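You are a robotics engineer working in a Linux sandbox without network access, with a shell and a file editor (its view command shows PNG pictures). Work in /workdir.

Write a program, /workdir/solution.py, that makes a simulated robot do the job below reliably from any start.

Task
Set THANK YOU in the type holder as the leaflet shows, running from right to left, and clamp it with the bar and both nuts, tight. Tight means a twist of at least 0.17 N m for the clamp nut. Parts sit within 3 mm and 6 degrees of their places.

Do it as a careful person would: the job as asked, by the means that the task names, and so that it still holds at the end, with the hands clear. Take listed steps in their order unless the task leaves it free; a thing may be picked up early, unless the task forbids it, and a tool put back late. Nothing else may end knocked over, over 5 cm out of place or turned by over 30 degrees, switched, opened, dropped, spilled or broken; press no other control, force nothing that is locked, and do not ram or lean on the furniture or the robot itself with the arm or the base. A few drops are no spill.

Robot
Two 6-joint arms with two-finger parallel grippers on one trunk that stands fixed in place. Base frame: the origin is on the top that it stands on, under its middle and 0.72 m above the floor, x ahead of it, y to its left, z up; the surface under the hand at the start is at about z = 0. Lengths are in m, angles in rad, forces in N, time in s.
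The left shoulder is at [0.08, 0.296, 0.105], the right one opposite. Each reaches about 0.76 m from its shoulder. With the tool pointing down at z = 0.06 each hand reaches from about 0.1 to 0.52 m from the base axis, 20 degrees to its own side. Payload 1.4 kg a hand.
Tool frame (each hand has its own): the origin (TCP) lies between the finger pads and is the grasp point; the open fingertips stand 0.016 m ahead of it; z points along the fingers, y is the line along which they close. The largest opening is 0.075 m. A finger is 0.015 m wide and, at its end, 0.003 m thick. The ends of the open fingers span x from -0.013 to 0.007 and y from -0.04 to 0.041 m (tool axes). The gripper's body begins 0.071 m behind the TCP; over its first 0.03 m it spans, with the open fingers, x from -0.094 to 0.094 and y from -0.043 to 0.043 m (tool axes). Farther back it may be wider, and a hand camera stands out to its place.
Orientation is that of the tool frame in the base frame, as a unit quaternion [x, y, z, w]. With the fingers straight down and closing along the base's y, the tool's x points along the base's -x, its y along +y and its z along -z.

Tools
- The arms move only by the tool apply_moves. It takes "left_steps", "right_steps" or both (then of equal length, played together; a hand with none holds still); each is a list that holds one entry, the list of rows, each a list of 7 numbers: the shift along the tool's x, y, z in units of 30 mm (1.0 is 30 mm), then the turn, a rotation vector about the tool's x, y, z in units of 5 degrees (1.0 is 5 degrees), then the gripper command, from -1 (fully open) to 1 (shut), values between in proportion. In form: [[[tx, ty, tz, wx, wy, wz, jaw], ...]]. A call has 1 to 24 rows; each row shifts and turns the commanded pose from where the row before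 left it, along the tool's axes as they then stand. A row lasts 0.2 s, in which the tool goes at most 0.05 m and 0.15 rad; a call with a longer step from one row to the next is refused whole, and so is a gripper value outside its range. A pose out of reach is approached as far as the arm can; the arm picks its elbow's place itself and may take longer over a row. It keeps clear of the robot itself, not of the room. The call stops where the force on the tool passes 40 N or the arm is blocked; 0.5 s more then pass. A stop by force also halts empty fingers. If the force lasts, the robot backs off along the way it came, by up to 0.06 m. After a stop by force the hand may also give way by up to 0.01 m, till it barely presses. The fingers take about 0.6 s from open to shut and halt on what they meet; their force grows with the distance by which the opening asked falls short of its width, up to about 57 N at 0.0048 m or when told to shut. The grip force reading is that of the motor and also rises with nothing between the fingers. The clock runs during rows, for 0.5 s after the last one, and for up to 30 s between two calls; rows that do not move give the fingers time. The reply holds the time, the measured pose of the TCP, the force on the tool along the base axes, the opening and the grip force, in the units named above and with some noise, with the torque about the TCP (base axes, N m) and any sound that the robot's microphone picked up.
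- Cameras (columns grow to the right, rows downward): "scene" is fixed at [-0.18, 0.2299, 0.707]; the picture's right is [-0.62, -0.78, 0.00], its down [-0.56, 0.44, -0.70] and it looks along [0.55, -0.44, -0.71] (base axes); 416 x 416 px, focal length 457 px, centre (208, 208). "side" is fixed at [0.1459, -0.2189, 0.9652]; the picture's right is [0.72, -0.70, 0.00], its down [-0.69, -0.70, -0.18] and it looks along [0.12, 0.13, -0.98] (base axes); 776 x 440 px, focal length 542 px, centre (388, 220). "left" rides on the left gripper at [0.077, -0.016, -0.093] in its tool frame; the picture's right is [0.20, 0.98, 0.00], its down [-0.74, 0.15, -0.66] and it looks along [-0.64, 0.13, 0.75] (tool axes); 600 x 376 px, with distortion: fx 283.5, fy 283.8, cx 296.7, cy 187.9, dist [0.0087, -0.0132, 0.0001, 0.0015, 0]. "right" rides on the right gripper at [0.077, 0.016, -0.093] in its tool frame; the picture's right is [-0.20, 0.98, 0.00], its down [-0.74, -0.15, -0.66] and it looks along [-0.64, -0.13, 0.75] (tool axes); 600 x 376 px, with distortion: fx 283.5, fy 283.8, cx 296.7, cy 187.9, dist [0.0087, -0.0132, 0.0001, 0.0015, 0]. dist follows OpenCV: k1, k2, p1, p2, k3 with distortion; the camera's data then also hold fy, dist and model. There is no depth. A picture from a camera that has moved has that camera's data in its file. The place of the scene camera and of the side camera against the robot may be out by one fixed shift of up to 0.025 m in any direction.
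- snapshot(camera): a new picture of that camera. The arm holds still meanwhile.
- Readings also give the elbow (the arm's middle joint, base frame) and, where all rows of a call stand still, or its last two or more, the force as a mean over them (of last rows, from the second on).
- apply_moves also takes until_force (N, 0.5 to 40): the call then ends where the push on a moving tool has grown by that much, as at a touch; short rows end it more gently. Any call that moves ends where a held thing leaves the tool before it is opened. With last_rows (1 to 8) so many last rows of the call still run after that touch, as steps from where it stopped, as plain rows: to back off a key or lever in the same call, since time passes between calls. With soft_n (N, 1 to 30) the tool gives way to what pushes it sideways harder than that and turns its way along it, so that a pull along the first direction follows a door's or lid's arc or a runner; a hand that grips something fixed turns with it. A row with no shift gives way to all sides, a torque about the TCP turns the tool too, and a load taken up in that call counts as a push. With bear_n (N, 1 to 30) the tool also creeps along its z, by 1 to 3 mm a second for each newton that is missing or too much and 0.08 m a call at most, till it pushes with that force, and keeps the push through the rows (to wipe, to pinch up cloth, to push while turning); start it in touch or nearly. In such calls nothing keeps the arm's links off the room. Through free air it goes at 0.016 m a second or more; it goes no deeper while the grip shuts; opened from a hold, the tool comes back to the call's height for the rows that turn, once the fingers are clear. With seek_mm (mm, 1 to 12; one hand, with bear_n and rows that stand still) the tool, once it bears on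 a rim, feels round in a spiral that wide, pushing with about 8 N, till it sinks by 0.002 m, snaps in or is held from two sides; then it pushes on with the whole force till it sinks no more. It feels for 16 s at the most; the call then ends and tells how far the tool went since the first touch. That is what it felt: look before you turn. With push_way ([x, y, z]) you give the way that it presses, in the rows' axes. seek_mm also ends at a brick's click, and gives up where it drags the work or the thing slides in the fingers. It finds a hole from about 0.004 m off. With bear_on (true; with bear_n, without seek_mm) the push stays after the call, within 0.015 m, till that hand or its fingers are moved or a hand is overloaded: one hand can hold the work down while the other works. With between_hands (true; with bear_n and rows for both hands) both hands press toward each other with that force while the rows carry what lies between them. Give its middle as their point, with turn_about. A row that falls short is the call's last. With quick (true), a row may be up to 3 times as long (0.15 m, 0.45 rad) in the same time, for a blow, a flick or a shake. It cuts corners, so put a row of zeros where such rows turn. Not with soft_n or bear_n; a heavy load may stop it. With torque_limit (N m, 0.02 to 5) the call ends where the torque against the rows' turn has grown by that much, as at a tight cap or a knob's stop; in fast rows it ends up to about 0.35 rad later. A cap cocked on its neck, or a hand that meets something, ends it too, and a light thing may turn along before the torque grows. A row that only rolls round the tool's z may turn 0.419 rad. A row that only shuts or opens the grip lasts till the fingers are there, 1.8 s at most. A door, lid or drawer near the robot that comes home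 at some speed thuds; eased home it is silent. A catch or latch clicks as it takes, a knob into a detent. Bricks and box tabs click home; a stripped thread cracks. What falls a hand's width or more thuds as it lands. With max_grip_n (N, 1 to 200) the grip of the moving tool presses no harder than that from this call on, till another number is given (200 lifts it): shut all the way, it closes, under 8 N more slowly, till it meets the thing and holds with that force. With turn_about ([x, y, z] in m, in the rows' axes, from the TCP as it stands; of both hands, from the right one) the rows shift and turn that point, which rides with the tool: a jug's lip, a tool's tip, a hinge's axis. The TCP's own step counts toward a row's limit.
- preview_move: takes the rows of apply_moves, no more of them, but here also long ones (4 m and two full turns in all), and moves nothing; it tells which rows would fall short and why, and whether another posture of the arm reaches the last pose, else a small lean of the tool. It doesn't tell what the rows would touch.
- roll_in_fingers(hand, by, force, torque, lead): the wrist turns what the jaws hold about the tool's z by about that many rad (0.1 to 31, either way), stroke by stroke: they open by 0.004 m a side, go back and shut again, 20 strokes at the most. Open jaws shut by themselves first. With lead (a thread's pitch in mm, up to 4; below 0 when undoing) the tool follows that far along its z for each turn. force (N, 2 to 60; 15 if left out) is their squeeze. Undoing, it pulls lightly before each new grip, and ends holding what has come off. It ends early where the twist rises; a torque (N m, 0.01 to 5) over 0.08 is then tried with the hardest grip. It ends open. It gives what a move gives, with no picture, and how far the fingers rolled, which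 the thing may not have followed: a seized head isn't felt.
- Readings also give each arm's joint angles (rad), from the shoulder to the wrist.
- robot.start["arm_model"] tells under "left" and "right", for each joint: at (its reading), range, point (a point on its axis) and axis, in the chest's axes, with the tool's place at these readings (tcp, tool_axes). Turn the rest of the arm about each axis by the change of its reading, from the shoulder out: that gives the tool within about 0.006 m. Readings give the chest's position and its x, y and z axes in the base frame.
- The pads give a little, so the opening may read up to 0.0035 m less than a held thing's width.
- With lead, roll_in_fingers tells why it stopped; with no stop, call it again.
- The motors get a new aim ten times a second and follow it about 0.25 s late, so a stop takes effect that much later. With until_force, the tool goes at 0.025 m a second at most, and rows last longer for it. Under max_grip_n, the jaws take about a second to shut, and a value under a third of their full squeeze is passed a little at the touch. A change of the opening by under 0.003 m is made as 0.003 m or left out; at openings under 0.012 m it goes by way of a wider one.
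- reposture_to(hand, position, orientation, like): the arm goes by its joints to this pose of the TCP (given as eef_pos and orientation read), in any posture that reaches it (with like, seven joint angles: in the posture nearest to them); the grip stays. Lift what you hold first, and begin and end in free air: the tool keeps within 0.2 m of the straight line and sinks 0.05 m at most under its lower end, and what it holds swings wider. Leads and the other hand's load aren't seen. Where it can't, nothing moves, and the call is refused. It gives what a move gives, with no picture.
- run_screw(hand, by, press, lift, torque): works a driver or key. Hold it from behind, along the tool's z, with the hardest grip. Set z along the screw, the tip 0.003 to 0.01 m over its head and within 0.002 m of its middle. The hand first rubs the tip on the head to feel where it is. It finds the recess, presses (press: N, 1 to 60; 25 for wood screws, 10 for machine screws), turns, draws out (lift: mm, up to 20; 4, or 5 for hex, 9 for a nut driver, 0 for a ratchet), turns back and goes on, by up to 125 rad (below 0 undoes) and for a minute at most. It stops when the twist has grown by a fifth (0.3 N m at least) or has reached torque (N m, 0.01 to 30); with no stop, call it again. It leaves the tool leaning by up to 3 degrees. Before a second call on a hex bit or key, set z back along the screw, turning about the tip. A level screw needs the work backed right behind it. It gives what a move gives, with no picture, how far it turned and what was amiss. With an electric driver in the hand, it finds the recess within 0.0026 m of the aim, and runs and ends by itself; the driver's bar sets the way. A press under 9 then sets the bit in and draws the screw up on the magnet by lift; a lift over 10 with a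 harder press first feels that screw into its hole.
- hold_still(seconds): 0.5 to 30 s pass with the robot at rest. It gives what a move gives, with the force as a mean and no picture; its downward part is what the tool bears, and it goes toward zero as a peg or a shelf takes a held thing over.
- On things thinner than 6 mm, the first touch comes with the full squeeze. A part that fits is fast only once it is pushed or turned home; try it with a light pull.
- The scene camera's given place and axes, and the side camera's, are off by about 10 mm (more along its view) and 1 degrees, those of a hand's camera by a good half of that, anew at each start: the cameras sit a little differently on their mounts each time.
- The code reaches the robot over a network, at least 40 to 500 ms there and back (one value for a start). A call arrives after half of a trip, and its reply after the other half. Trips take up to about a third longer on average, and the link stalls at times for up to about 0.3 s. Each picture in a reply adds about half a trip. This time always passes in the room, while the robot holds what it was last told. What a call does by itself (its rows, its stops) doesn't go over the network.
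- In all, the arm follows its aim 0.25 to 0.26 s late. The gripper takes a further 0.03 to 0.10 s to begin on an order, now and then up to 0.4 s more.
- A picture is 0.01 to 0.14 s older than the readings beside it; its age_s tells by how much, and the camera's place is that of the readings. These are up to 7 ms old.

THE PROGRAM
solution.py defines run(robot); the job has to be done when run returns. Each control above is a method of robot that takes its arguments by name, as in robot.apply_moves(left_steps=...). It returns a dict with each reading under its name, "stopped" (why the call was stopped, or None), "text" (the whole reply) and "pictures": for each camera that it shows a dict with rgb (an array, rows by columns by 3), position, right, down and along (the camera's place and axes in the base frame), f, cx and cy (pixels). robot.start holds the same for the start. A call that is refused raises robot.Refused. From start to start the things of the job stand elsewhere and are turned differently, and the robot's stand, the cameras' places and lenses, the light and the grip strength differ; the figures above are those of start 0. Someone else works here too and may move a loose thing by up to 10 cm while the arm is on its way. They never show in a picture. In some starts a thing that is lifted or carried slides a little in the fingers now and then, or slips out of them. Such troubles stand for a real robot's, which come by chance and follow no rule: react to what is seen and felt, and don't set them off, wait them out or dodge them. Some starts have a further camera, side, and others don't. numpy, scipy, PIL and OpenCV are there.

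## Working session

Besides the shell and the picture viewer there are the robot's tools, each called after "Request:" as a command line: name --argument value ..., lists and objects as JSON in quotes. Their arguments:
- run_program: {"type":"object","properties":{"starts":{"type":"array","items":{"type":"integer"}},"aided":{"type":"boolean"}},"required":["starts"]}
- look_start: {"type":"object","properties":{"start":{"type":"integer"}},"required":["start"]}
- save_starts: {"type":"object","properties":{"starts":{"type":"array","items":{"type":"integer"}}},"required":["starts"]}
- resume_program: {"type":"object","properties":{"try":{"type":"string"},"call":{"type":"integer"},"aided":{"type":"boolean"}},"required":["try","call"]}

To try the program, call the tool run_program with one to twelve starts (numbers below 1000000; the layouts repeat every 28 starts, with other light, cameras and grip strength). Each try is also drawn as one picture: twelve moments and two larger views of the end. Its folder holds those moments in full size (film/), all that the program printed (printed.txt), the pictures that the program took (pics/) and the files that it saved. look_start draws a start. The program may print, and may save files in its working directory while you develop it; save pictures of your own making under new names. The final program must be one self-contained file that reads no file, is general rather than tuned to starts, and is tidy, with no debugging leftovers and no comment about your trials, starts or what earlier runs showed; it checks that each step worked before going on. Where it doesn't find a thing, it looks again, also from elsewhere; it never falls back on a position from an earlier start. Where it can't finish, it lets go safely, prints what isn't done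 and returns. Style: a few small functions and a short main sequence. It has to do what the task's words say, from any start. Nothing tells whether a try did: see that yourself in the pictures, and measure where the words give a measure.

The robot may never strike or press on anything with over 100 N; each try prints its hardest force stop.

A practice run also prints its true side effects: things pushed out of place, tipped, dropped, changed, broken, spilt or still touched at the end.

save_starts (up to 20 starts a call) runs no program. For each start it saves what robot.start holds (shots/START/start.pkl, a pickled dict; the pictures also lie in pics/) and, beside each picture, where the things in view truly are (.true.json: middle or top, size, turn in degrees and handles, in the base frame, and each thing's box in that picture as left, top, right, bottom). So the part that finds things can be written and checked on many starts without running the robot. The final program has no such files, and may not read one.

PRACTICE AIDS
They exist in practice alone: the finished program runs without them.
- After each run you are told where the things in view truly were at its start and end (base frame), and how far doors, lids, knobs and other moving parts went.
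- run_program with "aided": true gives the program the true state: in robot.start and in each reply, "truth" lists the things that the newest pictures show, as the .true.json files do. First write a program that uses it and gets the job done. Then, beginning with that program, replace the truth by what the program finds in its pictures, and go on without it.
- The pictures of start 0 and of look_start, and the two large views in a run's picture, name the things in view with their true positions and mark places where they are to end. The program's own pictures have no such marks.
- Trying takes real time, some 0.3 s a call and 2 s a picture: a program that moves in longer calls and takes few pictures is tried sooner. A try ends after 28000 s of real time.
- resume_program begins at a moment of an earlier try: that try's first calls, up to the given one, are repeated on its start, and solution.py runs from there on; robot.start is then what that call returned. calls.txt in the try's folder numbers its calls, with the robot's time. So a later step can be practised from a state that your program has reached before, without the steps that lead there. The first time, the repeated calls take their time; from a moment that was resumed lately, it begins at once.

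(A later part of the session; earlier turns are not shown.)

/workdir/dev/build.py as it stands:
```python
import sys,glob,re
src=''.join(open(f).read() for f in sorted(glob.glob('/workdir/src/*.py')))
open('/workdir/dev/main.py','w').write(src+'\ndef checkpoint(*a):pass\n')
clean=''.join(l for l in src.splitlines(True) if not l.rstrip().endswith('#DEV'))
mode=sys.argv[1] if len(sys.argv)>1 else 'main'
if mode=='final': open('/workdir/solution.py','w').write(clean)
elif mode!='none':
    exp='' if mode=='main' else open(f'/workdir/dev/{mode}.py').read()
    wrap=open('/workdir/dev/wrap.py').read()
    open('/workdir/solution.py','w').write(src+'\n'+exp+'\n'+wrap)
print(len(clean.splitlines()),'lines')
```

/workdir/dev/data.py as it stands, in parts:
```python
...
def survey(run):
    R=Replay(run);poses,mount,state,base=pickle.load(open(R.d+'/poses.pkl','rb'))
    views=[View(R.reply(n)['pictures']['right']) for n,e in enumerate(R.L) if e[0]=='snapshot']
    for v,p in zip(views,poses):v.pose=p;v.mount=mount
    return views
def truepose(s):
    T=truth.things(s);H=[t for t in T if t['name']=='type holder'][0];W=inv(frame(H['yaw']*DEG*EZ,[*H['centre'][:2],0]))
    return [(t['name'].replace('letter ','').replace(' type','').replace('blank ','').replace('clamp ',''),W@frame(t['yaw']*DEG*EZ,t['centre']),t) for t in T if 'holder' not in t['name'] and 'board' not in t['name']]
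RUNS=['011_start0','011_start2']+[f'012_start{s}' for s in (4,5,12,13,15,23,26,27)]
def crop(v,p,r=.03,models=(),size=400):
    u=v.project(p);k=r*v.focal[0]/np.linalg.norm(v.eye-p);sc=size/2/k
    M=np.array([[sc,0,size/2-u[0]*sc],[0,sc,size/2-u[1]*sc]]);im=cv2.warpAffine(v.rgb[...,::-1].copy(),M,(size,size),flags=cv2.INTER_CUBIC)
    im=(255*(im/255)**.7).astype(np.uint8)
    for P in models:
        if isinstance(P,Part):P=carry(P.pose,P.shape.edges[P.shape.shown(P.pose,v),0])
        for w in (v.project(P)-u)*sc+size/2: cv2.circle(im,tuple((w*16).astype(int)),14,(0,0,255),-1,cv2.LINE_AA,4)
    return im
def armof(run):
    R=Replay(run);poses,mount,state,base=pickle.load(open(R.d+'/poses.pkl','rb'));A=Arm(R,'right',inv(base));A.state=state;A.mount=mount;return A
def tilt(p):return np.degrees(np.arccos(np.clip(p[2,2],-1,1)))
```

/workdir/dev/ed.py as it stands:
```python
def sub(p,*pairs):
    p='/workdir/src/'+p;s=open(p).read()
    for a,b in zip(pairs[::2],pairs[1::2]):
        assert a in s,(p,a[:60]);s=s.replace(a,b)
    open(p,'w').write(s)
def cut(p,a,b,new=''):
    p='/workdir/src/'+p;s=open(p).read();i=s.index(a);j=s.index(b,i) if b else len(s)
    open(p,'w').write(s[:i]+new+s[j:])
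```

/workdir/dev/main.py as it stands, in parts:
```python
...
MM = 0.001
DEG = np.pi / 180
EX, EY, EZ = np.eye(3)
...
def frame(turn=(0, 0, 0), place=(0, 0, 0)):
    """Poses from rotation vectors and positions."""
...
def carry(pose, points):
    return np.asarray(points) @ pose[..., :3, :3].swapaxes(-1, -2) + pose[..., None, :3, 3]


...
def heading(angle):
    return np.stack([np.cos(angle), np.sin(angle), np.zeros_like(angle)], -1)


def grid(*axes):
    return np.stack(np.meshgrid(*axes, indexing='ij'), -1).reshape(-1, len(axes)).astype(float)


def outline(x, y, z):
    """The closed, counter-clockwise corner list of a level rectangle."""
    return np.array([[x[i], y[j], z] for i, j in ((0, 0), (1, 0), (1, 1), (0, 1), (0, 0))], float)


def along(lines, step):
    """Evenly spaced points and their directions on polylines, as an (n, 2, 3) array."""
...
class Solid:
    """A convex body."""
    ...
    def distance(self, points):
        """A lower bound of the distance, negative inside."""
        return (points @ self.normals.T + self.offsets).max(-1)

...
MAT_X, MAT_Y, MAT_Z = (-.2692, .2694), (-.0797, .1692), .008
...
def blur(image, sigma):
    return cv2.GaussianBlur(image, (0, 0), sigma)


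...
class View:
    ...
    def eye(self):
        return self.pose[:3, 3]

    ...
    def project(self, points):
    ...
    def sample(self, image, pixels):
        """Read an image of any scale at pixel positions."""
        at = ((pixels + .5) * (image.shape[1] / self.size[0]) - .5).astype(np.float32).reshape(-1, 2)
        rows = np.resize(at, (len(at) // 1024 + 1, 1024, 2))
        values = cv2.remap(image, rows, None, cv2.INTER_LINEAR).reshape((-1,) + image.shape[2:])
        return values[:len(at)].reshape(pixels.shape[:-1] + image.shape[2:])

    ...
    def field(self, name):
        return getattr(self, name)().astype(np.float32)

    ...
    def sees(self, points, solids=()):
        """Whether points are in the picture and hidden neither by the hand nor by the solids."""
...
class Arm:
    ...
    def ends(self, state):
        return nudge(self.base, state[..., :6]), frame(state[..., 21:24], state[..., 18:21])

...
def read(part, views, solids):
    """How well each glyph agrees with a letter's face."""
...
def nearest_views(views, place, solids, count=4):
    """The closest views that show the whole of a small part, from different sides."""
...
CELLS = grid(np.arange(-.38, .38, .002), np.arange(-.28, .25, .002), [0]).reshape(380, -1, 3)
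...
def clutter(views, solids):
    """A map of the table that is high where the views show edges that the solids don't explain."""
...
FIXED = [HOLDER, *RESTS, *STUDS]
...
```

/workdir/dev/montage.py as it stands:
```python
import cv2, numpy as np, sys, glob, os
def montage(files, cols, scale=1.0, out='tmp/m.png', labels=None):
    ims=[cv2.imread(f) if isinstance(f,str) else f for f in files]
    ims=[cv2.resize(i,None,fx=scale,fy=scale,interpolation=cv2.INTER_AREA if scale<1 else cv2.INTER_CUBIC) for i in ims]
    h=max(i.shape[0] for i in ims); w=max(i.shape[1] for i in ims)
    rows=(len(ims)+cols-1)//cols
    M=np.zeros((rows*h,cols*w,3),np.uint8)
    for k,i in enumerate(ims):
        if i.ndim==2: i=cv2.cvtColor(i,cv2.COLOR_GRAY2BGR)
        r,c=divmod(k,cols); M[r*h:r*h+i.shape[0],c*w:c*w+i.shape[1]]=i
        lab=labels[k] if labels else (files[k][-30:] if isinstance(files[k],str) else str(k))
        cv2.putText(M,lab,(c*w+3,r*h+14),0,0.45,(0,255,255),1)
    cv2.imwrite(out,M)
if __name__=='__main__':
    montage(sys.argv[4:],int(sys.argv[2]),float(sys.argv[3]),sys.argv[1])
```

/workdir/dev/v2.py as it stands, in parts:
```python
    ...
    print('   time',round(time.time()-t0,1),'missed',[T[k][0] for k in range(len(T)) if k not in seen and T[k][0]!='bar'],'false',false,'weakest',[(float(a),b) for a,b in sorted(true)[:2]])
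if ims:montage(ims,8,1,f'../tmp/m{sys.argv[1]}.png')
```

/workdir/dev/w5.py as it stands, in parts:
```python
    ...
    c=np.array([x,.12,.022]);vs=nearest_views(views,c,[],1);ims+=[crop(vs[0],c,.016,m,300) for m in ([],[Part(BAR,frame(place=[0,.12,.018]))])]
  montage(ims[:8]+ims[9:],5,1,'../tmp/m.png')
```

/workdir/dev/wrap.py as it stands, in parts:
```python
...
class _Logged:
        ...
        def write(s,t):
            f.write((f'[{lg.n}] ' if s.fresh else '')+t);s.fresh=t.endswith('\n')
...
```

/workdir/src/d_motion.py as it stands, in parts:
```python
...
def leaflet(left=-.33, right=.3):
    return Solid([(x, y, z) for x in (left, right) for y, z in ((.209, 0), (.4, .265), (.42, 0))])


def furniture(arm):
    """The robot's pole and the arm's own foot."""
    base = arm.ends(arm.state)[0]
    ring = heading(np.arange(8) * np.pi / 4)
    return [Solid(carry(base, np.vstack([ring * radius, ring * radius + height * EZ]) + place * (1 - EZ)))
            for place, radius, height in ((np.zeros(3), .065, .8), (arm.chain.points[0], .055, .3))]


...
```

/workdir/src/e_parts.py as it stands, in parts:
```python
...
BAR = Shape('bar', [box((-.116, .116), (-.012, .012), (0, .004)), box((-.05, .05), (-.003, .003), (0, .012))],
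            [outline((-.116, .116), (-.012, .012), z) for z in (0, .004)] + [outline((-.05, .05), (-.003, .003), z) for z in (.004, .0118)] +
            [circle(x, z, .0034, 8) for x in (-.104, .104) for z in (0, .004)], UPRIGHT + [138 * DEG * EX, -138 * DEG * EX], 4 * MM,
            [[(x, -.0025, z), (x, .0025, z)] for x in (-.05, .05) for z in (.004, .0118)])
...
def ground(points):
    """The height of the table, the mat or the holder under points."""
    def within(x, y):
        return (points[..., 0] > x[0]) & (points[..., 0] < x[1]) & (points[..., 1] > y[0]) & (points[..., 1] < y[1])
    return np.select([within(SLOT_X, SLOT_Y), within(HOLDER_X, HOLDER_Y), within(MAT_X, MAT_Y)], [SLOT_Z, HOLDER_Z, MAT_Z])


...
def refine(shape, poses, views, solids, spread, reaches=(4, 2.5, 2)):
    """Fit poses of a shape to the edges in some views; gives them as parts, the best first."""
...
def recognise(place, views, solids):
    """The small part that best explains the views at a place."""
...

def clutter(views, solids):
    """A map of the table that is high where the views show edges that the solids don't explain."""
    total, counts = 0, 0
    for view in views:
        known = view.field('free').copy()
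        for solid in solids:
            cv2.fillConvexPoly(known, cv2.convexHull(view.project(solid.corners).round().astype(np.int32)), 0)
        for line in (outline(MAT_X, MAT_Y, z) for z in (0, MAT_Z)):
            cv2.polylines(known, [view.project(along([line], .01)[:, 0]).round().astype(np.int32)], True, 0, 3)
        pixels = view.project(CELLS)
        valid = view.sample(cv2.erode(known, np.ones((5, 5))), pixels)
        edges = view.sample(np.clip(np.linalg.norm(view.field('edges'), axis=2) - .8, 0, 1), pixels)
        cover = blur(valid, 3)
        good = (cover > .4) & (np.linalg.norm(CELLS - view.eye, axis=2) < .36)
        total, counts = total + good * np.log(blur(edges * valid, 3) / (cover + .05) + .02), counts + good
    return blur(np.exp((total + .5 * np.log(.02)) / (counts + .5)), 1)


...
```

```bash
cd /workdir/dev && python3 - <<'EOF'
s=open('data.py').read()
s=s.replace("def crop(","RUNS=sorted(RUNS+[f'027_start{s}' for s in (1,3,6,9,10,14,16)]+[f'028_start{s}' for s in (8,17,18,19,20,21,22,25,39)],key=lambda r:int(r.split('start')[1]))\nBY={int(r.split('start')[1]):r for r in RUNS}\ndef crop(",1)
open('data.py','w').write(s)
EOF
cat > v3.py <<'EOF'
from data import *
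ims=[]
for s in map(int,sys.argv[1:]):
    views=survey(BY[s]);tot=0;cnt=0
    for v in views:
        px=v.project(CELLS);good=(v.sample(v.field('free'),px)>.99)&(np.linalg.norm(CELLS-v.eye,axis=2)<.36)
        tot=tot+good[...,None]*np.log(v.sample(v.rgb,px)+5.);cnt=cnt+good
    im=np.exp(tot/np.maximum(cnt,1)[...,None]);busy=clutter(views,FIXED)
    f=lambda a:np.ascontiguousarray(np.flipud(a.swapaxes(0,1)))
    ims+=[f(np.clip(im[...,::-1],0,255).astype(np.uint8)),f(np.dstack([np.clip(busy*900,0,255).astype(np.uint8)]*3))]
montage(ims,4,1,'../tmp/m.png')
EOF
python3 v3.py 0 4 5 17 23 26 27 13
```

```text
(no output)
```

View /workdir/tmp/m.png

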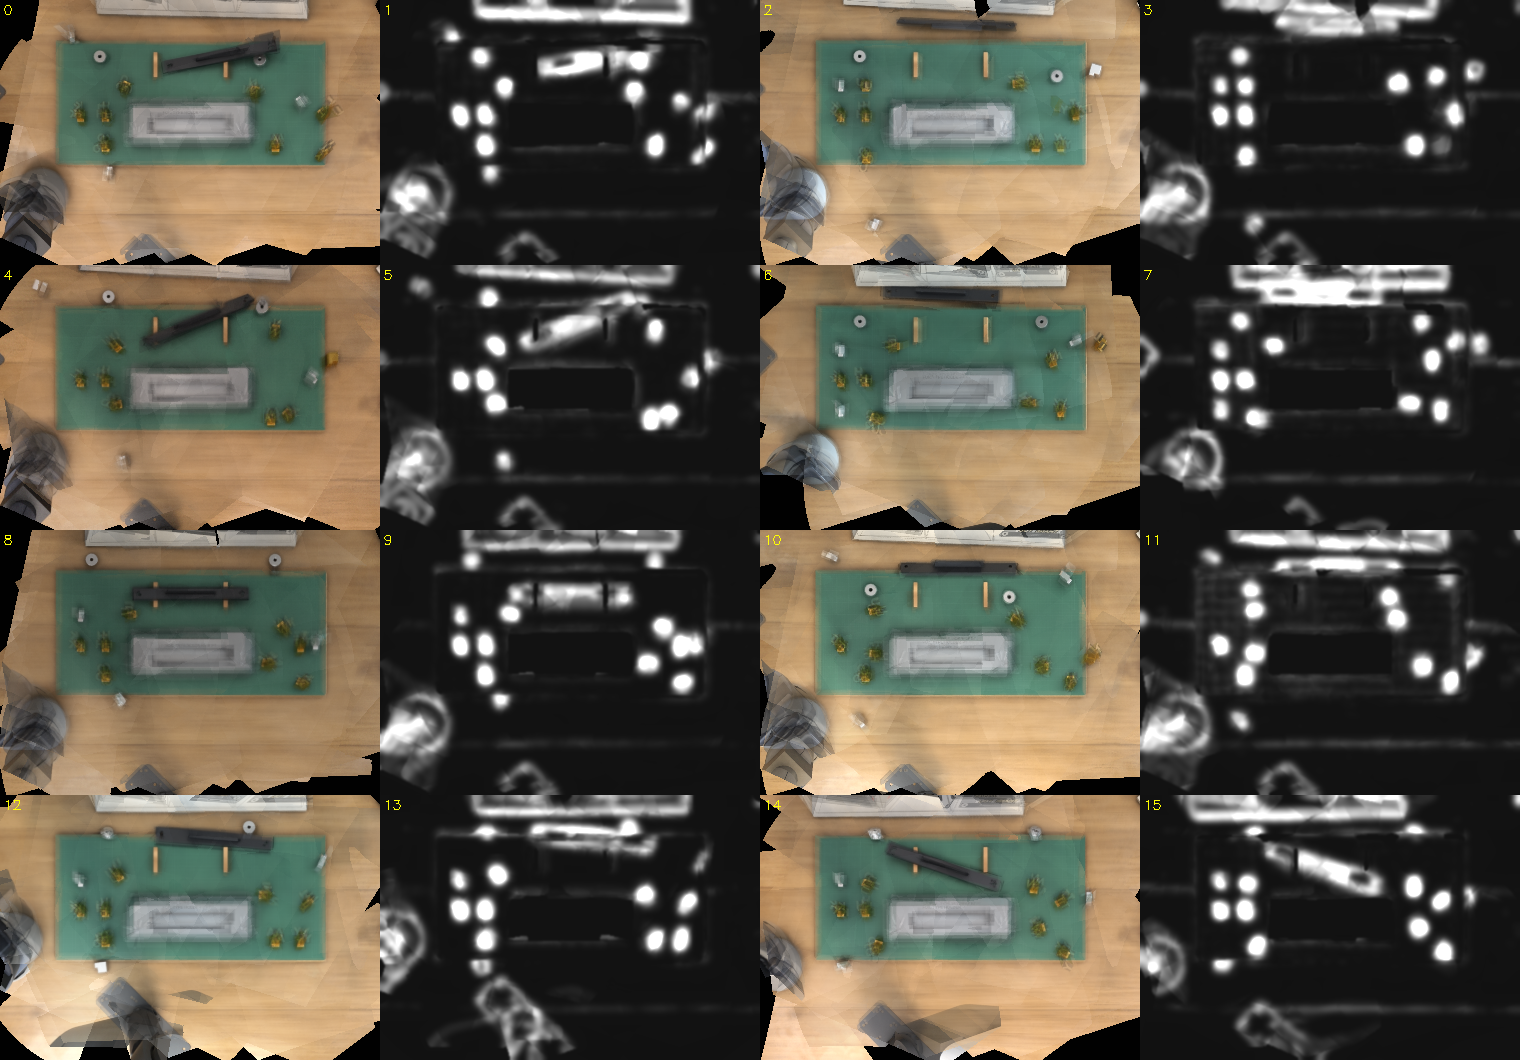

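```bash
cd /workdir/dev && cat > v3.py <<'EOF'
from data import *
ims=[]
for s in (15,27,6):
    views=survey(BY[s]);A=armof(BY[s]);B=A.ends(A.state)[0];p0=A.chain.points[0]*[1,1,0];print(p0,A.chain.points[1])
    P=Solid(carry(B,grid([-.036,.036],[-.1,.1],[0,.012])+p0))
    c=carry(B,[p0+[0,.08,0]])[0]
    for v in nearest_views(views,c,[],2):
        ims.append(crop(v,c,.08,[carry(B,along([outline((-.036,.036),(-.1,.1),z) for z in (0,)],.003)[:,0]+p0),carry(B,heading(np.arange(60)*.105)*.04+p0+[0,0,.05])],420))
    c=B[:3,3];v=nearest_views(views,c+[.04,.03,0],[],1)[0];ims.append(crop(v,c,.11,[carry(B,heading(np.arange(100)*.063)*.065+[0,0,z]) for z in(0,.04)],420))
montage(ims,3,1,'../tmp/m.png')
EOF
python3 v3.py
```

```text
[ 0.06 -0.3   0.  ] [ 0.08 -0.3   0.11]
[ 0.06 -0.3   0.  ] [ 0.08 -0.3   0.11]
[ 0.06 -0.3   0.  ] [ 0.08 -0.3   0.1 ]
```

View /workdir/tmp/m.png

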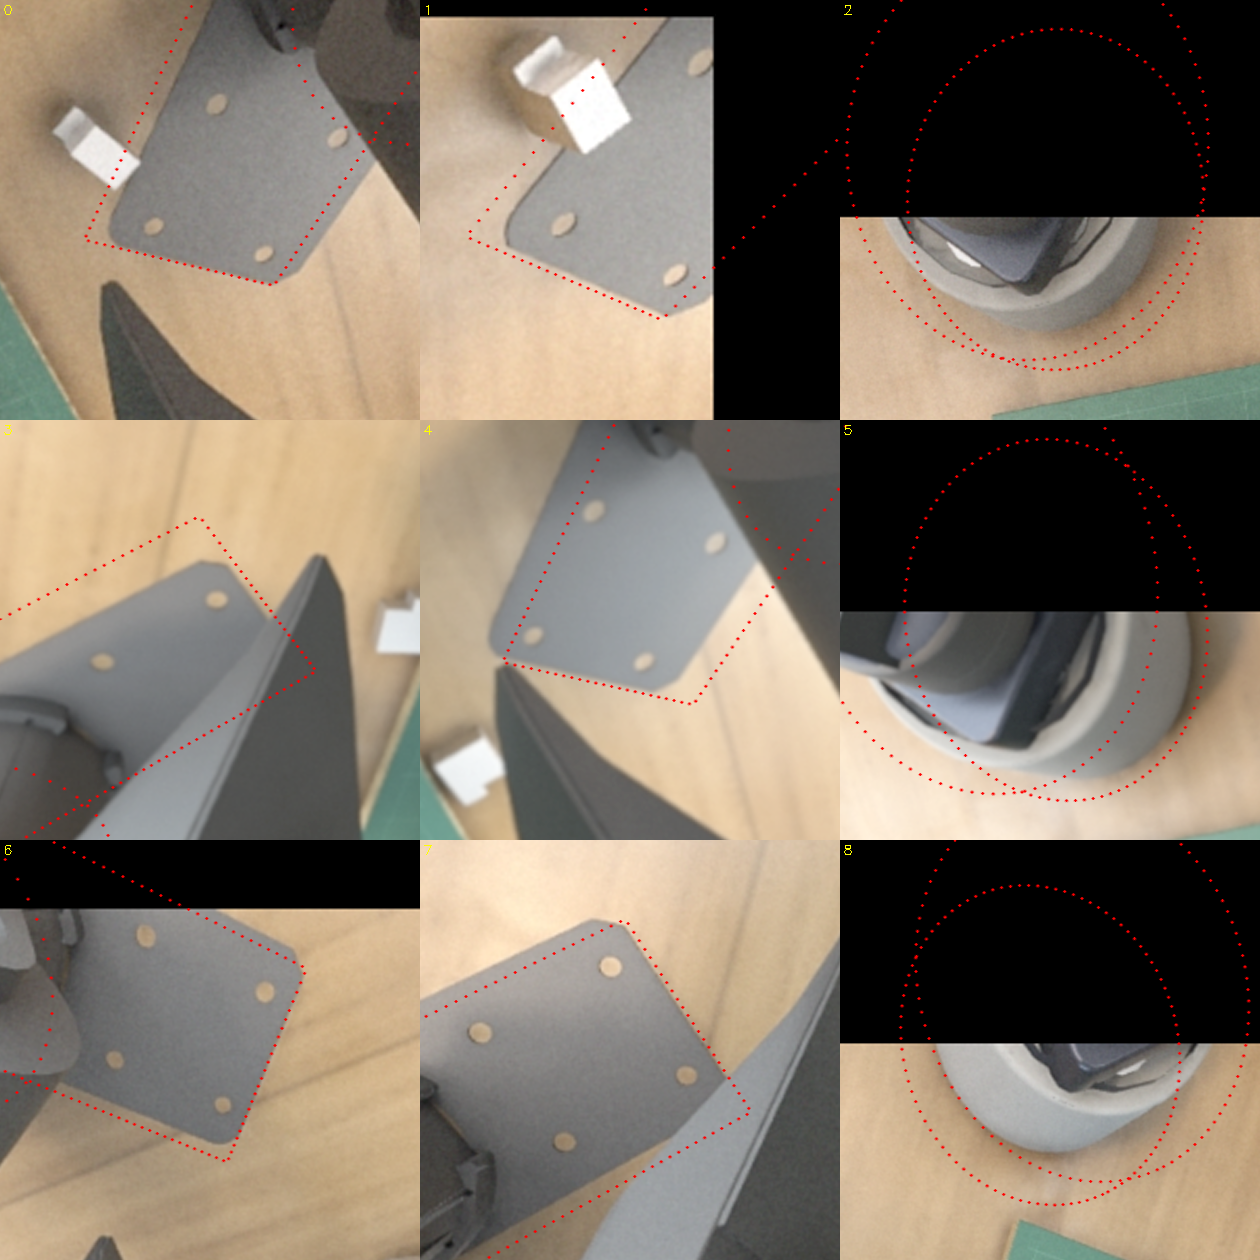

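```bash
cd /workdir/dev && python3 - <<'EOF'
from ed import *
cut('e_parts.py','def clutter(views, solids)',None,'''def mosaic(views):
    """The mean logarithmic colour of the table's cells, and how well they are seen."""
    total, counts = 0, 0
    for view in views:
        pixels = view.project(CELLS)
        good = view.sample(view.field('free'), pixels) * (np.linalg.norm(CELLS - view.eye, axis=2) < .36)
        total, counts = total + good[..., None] * np.log(view.sample(view.rgb, pixels) + 5.), counts + good
    return total / (counts[..., None] + 1e-9), counts


def strangeness(colours, seen):
    """How far each cell's hue is from any blend of the mat's and the table's."""
    hues = colours[..., [0, 2]] - colours[..., 1:2]
    mat, table = (np.median(hues[seen & (ground(CELLS) == level)], 0) for level in (MAT_Z, 0))
    blend = np.clip((hues - mat) @ (table - mat) / np.sum((table - mat) ** 2), -.3, 1.3)
    return np.linalg.norm(hues - mat - blend[..., None] * (table - mat), axis=2) * seen


def clutter(views, solids):
    """A map of the table that is high where the views show edges that the solids don't explain."""
    total, counts = 0, 0
    for view in views:
        known = view.field('free').copy()
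        for solid in solids:
            cv2.fillConvexPoly(known, cv2.convexHull(view.project(solid.corners).round().astype(np.int32)), 0)
        for line in (outline(MAT_X, MAT_Y, z) for z in (0, MAT_Z)):
            cv2.polylines(known, [view.project(along([line], .01)[:, 0]).round().astype(np.int32)], True, 0, 3)
        pixels = view.project(CELLS)
        valid = view.sample(cv2.erode(known, np.ones((5, 5))), pixels)
        edges = view.sample(np.clip(np.linalg.norm(view.field('edges'), axis=2) - .8, 0, 1), pixels)
        cover = blur(valid, 3)
        good = (cover > .4) & (np.linalg.norm(CELLS - view.eye, axis=2) < .36)
        total, counts = total + good * np.log(blur(edges * valid, 3) / (cover + .05) + .02), counts + good
    return blur(np.exp((total + .5 * np.log(.02)) / (counts + .5)), 1)


def suspects(views, solids, walls):
    """Places where something unknown seems to lie, the most striking first."""
    colours, counts = mosaic(views)
    bare = np.all([solid.distance(CELLS * (1 - EZ) + solid.corners[:, 2].mean() * EZ) > .002 for solid in solids], 0)
    bare &= np.all([solid.distance(CELLS) > .006 for solid in walls], 0)
    strange = np.minimum(strangeness(colours, counts > .9), .35) * bare
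    values = (clutter(views, solids) + 1.2 * np.maximum(0, blur(strange, 2.5) - blur(strange, 9))) * bare
    found = (values == cv2.dilate(values, np.ones((9, 9)))) & (values > .07)
    suspects.values = values  #DEV
    return CELLS[found][np.argsort(-values[found])]


def find_leaflet(views):
    """The leaflet is the stretch behind the mat that doesn't look like the table."""
    colours, counts = mosaic(views)
    band = CELLS[0, :, 1] > .225
    strange = ((np.minimum(strangeness(colours, counts > .9), .2) - .1) * (counts > .9))[:, band].mean(1)
    middle = CELLS[np.convolve(strange, np.ones(210), 'same').argmax(), 0, 0]
    return leaflet(middle - .215, middle + .215)


def fit_bar(poses, views, solids, reaches):
    cover = [(view.sees(carry(poses[0], BAR.edges[:, 0])) / np.linalg.norm(view.eye - poses[0, :3, 3])).sum() for view in views]
    return refine(BAR, poses, [views[i] for i in np.argsort(cover)[-6:]], solids, [.02, .02, .008, .1, .1, .1], reaches)


def find_bar(views, solids, walls):
    """The bar is a long dark strip with brighter ground on both sides."""
    colours, counts = mosaic(views)
    seen = (counts > .9) & np.all([solid.distance(CELLS) > 0 for solid in walls], 0)
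    dark = np.clip(np.median(colours[seen & (ground(CELLS) == MAT_Z), 1]) - colours[..., 1], 0, .6) * seen
    guesses = []
    for yaw in np.arange(0, 180, 2) * DEG:
        x, y, _ = np.abs(grid(np.arange(-66, 67), np.arange(-66, 67), [0]) * .002 @ frame(yaw * EZ)[:3, :3]).T
        strip = np.select([(x < .116) & (y < .011), (x < .13) & (y < .024)], [1., -.6])
        match = cv2.filter2D(dark, -1, strip.reshape(133, 133), borderType=cv2.BORDER_CONSTANT)
        guesses.append((match.max(), frame(yaw * EZ, CELLS.reshape(-1, 3)[match.argmax()])))
    guess = max(guesses, key=lambda entry: entry[0])[1]
    poses = np.array([guess @ frame(place=[0, 0, z]) @ frame(roll * DEG * EX) @ frame(place=-BAR.middle)
                      for roll in (0, 22, -22, 138, -138) for z in (-.004, .005)])
    pose = fit_bar(poses, views, solids, (12, 7, 4, 2.5))[0].pose
    return fit_bar(pose @ frame(place=np.arange(-12, 13, 4)[:, None] * MM * EX), views, solids, (5, 3, 2))[0]
''')
sub('d_motion.py','((np.zeros(3), .065, .8), (arm.chain.points[0], .055, .3))','((np.zeros(3), .06, .8), (arm.chain.points[0], .05, .3))')
EOF
python3 build.py none; cat > v3.py <<'EOF'
from data import *
ims=[]
for s in map(int,sys.argv[2:]):
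    views=survey(BY[s]);A=armof(BY[s]);T=truepose(s);t0=time.time()
    lf=find_leaflet(views);walls=[lf,*furniture(A)];bar=find_bar(views,FIXED,walls);tb=[e for e in T if e[0]=='bar'][0]
    ya=lambda M:np.degrees(np.arctan2(M[1,0],M[0,0]))
    P=suspects(views,FIXED+bar.solids,walls);ranks=[]
    for n,p,t in T:
        d=np.linalg.norm((P-p[:3,3])[:,:2],axis=1)
        if n!='bar':ranks.append(int(d.argmin()) if d.min()<.013 else f'{n}:{d.min()*1000:.0f}')
    print(s,'leaf',lf.corners[:,0].mean().round(3),'bar',((bar.middle-tb[1][:3,3])*1000).round(1),round((ya(bar.pose)-ya(tb[1])+90)%180-90),round(tilt(bar.pose)),tb[2]['tilt'],round(bar.score),round(bar.support,2),'n',len(P),'last',sorted(r for r in ranks if type(r) is int)[-3:],[r for r in ranks if type(r) is str],round(time.time()-t0))
    ims.append(np.ascontiguousarray(np.flipud(np.dstack([np.clip(suspects.values*700,0,255).astype(np.uint8)]*3).swapaxes(0,1))))
montage(ims,4,1,f'../tmp/m{sys.argv[1]}.png')
EOF
python3 v3.py a 0 1 2 3 4 5 6 8 9 10 12 13 14 > ../tmp/a.txt & python3 v3.py b 15 16 17 18 19 20 21 22 23 25 26 27 39 > ../tmp/b.txt; wait; cat ../tmp/a.txt ../tmp/b.txt
```

```text
1379 lines
0 leaf 0.026 bar [ 0.6 -0.3 -0.1] 0 5 5 618 0.86 n 65 last [12, 13, 14] [] 4
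1 leaf 0.0 bar [ 0.1 -0.5  0.3] 0 0 0 638 0.82 n 71 last [11, 14, 19] [] 4
2 leaf -0.078 bar [ 0.  -0.3  0.4] 0 1 0 591 0.79 n 60 last [10, 11, 13] [] 4
3 leaf 0.002 bar [ 0.1 -0.4  0.2] 0 0 0 508 0.76 n 66 last [10, 11, 13] [] 4
4 leaf 0.0 bar [ 0.2  0.1 -0.1] 0 137 138 426 0.82 n 55 last [11, 12, 13] [] 4
5 leaf -0.006 bar [-0.1 -0.3 -0.1] 0 23 23 447 0.7 n 63 last [9, 10, 11] ['spacer:15'] 4
6 leaf 0.062 bar [ 0.1 -0.5  0.4] 0 0 0 666 0.8 n 80 last [10, 11, 12] [] 3
8 leaf 0.0 bar [-0.  -0.3 -0.1] 0 17 17 510 0.76 n 62 last [10, 13, 14] [] 4
9 leaf 0.11 bar [-1.8  2.5 -3.1] 0 0 0 248 0.55 n 75 last [13, 22, 24] [] 4
10 leaf 0.008 bar [-1.9  2.3 -3.3] 0 1 0 294 0.58 n 77 last [11, 12, 15] [] 4
12 leaf -0.006 bar [ 0.2 -0.2  0.2] 0 0 0 516 0.72 n 51 last [11, 13, 15] [] 4
13 leaf -0.066 bar [ 0.1 -0.3 -0. ] 0 3 3 690 0.8 n 65 last [10, 11, 12] [] 4
14 leaf -0.064 bar [-0.6  0.5  0. ] 0 0 0 678 0.8 n 64 last [10, 11, 15] [] 4
15 leaf 0.002 bar [  1.1   4.3 -11.5] 0 137 0 105 0.45 n 83 last [10, 11, 14] [] 4
16 leaf 0.02 bar [-0.  -0.5  0.4] 0 0 0 630 0.8 n 57 last [12, 13, 14] [] 4
17 leaf 0.022 bar [ 1.4 -0.4  0.4] 0 1 0 541 0.7 n 60 last [10, 11, 12] [] 4
18 leaf 0.0 bar [ 0.  -0.5  0.4] 0 0 0 624 0.82 n 69 last [10, 12, 13] [] 4
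19 leaf 0.002 bar [-0.   0.2 -0.3] 1 13 13 458 0.75 n 64 last [11, 13, 14] [] 4
20 leaf 0.006 bar [ 0.3 -0.7  0.2] 0 19 19 421 0.74 n 57 last [10, 12, 13] [] 3
21 leaf 0.0 bar [ 0.  -0.5  0.4] 0 0 0 593 0.82 n 59 last [11, 13, 14] [] 3
22 leaf 0.014 bar [-0.7 -0.3  0. ] 0 3 3 599 0.82 n 63 last [10, 11, 19] [] 4
23 leaf 0.002 bar [ 0.1 -0.5  0.4] 0 0 0 498 0.72 n 59 last [10, 11, 12] [] 4
25 leaf -0.004 bar [0.  0.2 0.4] 0 0 0 615 0.79 n 74 last [10, 11, 15] [] 4
26 leaf 0.02 bar [ 0.1 -2.6  0. ] 1 19 29 223 0.53 n 67 last [11, 12, 13] [] 4
27 leaf 0.02 bar [ 0.3 -0.5  0.1] 0 0 0 600 0.76 n 72 last [10, 12, 15] [] 4
39 leaf 0.002 bar [-0.3  0.6 -0.3] 0 22 22 475 0.72 n 71 last [10, 11, 13] [] 4
```

```bash
cd /workdir/dev && python3 - <<'EOF'
from ed import *
cut('e_parts.py','    guess = max(guesses',None,'''    guess = max(guesses, key=lambda entry: entry[0])[1]
    steps = grid([0], [0], [-.005, .001, .007], DEG * np.array([0, 15, -15, 30, -30, 138, -138]), [0], [0])
    bar = fit_bar(guess, steps, views, solids, (9, 6, 4, 2.5))
    for steps in (grid([0], [-.003, 0, .003], [-.004, 0, .004], [-.17, 0, .17], [0], [0]), np.outer(np.arange(-3, 4) * .004, np.eye(6)[0])):
        bar = fit_bar(bar.pose @ frame(place=BAR.middle), steps, views, solids, (4, 2.5, 2))
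    return bar
''')
cut('e_parts.py','def fit_bar(','def find_bar','''def fit_bar(middle, steps, views, solids, reaches):
    """The best fit of the bar from seeds around the pose of its middle."""
    poses = middle @ frame(steps[:, 3:], steps[:, :3]) @ frame(place=-BAR.middle)
    cover = [view.sees(carry(middle, BAR.edges[:, 0])).sum() / np.linalg.norm(view.eye - middle[:3, 3]) for view in views]
    return refine(BAR, poses, [views[i] for i in np.argsort(cover)[-6:]], solids, [.02, .02, .008, .1, .1, .1], reaches)[0]


''')
EOF
python3 build.py none; cat > v3.py <<'EOF'
from data import *
ims=[];ya=lambda M:np.degrees(np.arctan2(M[1,0],M[0,0]));ALL={}
for s in map(int,sys.argv[2:]):
    views=survey(BY[s]);A=armof(BY[s]);T=truepose(s);t0=time.time()
    lf=find_leaflet(views);walls=[lf,*furniture(A)];bar=find_bar(views,FIXED,walls);tb=[e for e in T if e[0]=='bar'][0]
    eb=(bar.middle-tb[1][:3,3])*1000
    if np.linalg.norm(eb)>1.6 or abs(tilt(bar.pose)-tb[2]['tilt'])>2:print(s,'BAR',eb,tilt(bar.pose),tb[2]['tilt'],bar.support)
    sol=FIXED+bar.solids;P=suspects(views,sol,walls)[:26];seen=set();false=[];true=[];ALL[s]=[('bar',bar.pose)]
    for c in P:
        d=[np.linalg.norm((c-p[:3,3])[:2]) if n!='bar' else 1 for n,p,t in T];k=np.argmin(d);n,p,t=T[k]
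        vs=nearest_views(views,c,sol)
        if not vs:continue
        parts=recognise(c,vs,sol);b=parts[0];e=(b.middle-p[:3,3])*1000
        if d[k]<.03 and k in seen:continue
        if d[k]>.016:false.append((round(b.score),float(round(b.support,2)),b.shape.name[:3],len(vs)));continue
        seen.add(k);true.append((round(b.score),float(round(b.support,2)),b.shape.name[:3],len(vs)));dy=(ya(b.pose)-ya(p)+180)%360-180;ALL[s].append((b.shape.name,b.pose))
        ok=b.shape.name.lower()==n and np.linalg.norm(e)<2.5 and abs(tilt(b.pose)-t['tilt'])<6 and (n=='nut' or t['tilt']>80 or abs(dy)<5)
        if not ok:
            print('  ',s,'BAD',n,'peak',round(d[k]*1000),len(vs),'->',b.shape.name,e.round(1),'tilt',round(tilt(b.pose)),t['tilt'],'dy',round(dy),round(b.score),round(b.support,2))
            ims+=[crop(v,b.middle,.025,[b],170) for v in (vs*4)[:4]]
    print(s,round(time.time()-t0),[T[k][0] for k in range(len(T)) if k not in seen and T[k][0]!='bar'],'F',*sorted(false)[-1:],max(f[1] for f in false),'T',*sorted(true)[:2],min(f[1] for f in true))
if ims:montage(ims,8,1,f'../tmp/m{sys.argv[1]}.png')
pickle.dump(ALL,open(f'../tmp/parts_{sys.argv[1]}.pkl','wb'))
EOF
export OMP_NUM_THREADS=1 OPENBLAS_NUM_THREADS=1; python3 v3.py a 0 1 2 3 4 5 6 8 9 10 12 13 14 > ../tmp/a.txt & python3 v3.py b 15 16 17 18 19 20 21 22 23 25 26 27 39 > ../tmp/b.txt; wait; cat ../tmp/a.txt ../tmp/b.txt
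```

```text
1382 lines
0 34 [] F (18, 0.46, 'spa', 4) 0.48 T (29, 0.68, 'nut', 3) (94, 0.75, 'spa', 4) 0.67
1 29 [] F (21, 0.49, 'spa', 4) 0.49 T (64, 0.68, 'nut', 4) (66, 0.82, 'nut', 3) 0.68
   2 BAD y peak 7 4 -> unread letter [-0.4 -1.1 -0.7] tilt 86 90 dy 108 70 0.67
2 34 [] F (2, 0.36, 'spa', 4) 0.36 T (69, 0.82, 'nut', 4) (70, 0.67, 'unr', 4) 0.65
   3 BAD y peak 3 4 -> unread letter [-0.1  0.6 -1.4] tilt 89 90 dy -2 58 0.59
   3 BAD t peak 1 4 -> spacer [-3.  -1.4 -0.8] tilt 65 25 dy -180 11 0.41
3 31 [] F (5, 0.41, 'unr', 1) 0.47 T (11, 0.41, 'spa', 4) (55, 0.71, 'nut', 4) 0.41
4 27 [] F (9, 0.64, 'spa', 1) 0.64 T (77, 0.73, 'spa', 4) (80, 0.58, 'Y', 4) 0.58
   5 BAD t peak 6 4 -> unread letter [-0.9 -0.6 -1.4] tilt 85 90 dy -162 38 0.57
   5 BAD spacer peak 15 2 -> spacer [-1.6  1.9 -0.6] tilt 4 0 dy -3 25 0.62
5 26 [] F (12, 0.63, 'unr', 1) 0.63 T (25, 0.62, 'spa', 2) (38, 0.57, 'unr', 4) 0.57
6 33 [] F (20, 0.47, 'spa', 4) 0.47 T (85, 0.88, 'nut', 4) (88, 0.81, 'nut', 4) 0.71
8 27 [] F (12, 0.47, 'spa', 3) 0.54 T (71, 0.68, 'spa', 4) (81, 0.71, 'spa', 4) 0.68
9 32 [] F (10, 0.55, 'unr', 1) 0.55 T (56, 0.87, 'nut', 3) (81, 0.73, 'spa', 4) 0.71
   10 BAD spacer peak 7 4 -> spacer [ 0.8  2.2 -1.4] tilt 65 25 dy 179 60 0.64
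10 23 [] F (7, 0.45, 'unr', 1) 0.45 T (34, 0.83, 'spa', 1) (35, 0.63, 'nut', 4) 0.63
12 27 [] F (2, 0.39, 'spa', 1) 0.39 T (52, 0.66, 'spa', 4) (55, 0.65, 'spa', 3) 0.55
   13 BAD nut peak 2 4 -> spacer [ 3.1 -1.   1.2] tilt 52 41 dy 119 22 0.46
13 39 [] F (9, 0.44, 'spa', 2) 0.44 T (22, 0.46, 'spa', 4) (54, 0.7, 'nut', 4) 0.46
14 29 [] F (18, 0.51, 'spa', 2) 0.52 T (58, 0.71, 'spa', 3) (58, 0.92, 'nut', 3) 0.69
   15 BAD t peak 12 4 -> unread letter [-1.2  0.3 -1.1] tilt 87 90 dy 106 51 0.66
15 26 [] F (11, 0.5, 'unr', 2) 0.5 T (51, 0.66, 'unr', 4) (61, 0.64, 'spa', 4) 0.64
   16 BAD t peak 3 4 -> spacer [-4.1 -1.   0.4] tilt 62 32 dy -175 18 0.45
16 27 [] F (9, 0.54, 'spa', 1) 0.54 T (9, 0.37, 'N', 4) (18, 0.45, 'spa', 4) 0.37
17 25 [] F (22, 0.48, 'spa', 3) 0.71 T (64, 0.76, 'nut', 4) (67, 0.75, 'nut', 4) 0.68
18 38 [] F (8, 0.49, 'spa', 1) 0.49 T (62, 0.69, 'nut', 4) (75, 0.67, 'spa', 4) 0.65
19 28 [] F (8, 0.49, 'nut', 3) 0.49 T (79, 0.71, 'spa', 4) (80, 0.77, 'nut', 4) 0.71
   20 BAD spacer peak 6 4 -> spacer [ 0.6  2.6 -0.7] tilt 62 27 dy 179 69 0.65
20 25 [] F (6, 0.54, 'unr', 1) 0.54 T (46, 0.76, 'nut', 3) (66, 0.83, 'nut', 3) 0.65
   21 BAD spacer peak 8 2 -> spacer [ 0.7  0.8 -0.6] tilt 97 90 dy -174 48 0.76
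21 31 [] F (8, 0.48, 'spa', 2) 0.48 T (38, 0.66, 'nut', 3) (39, 0.71, 'nut', 4) 0.64
22 25 [] F (7, 0.42, 'spa', 2) 0.42 T (48, 0.79, 'nut', 2) (55, 0.69, 'nut', 4) 0.67
23 28 [] F (13, 0.51, 'unr', 1) 0.51 T (58, 0.64, 'spa', 4) (60, 0.72, 'nut', 4) 0.64
25 26 [] F (8, 0.4, 'spa', 3) 0.42 T (53, 0.75, 'spa', 2) (68, 0.66, 'spa', 4) 0.66
   26 BAD t peak 8 4 -> spacer [-1.   0.6 -2.5] tilt 69 31 dy -180 16 0.45
26 30 [] F (14, 0.43, 'spa', 4) 0.45 T (16, 0.45, 'spa', 4) (75, 0.75, 'nut', 4) 0.45
27 30 [] F (10, 0.48, 'spa', 1) 0.57 T (50, 0.69, 'nut', 4) (51, 0.76, 'nut', 3) 0.6
39 26 [] F (12, 0.46, 'unr', 2) 0.46 T (47, 0.73, 'nut', 3) (55, 0.8, 'nut', 3) 0.69
```

```bash
cd /workdir/tmp && python3 -c "
import cv2,numpy as np
a,b=cv2.imread('ma.png'),cv2.imread('mb.png');cv2.imwrite('m.png',np.vstack([a,b]));print(a.shape,b.shape)"
```

```text
(680, 1360, 3) (510, 1360, 3)
```

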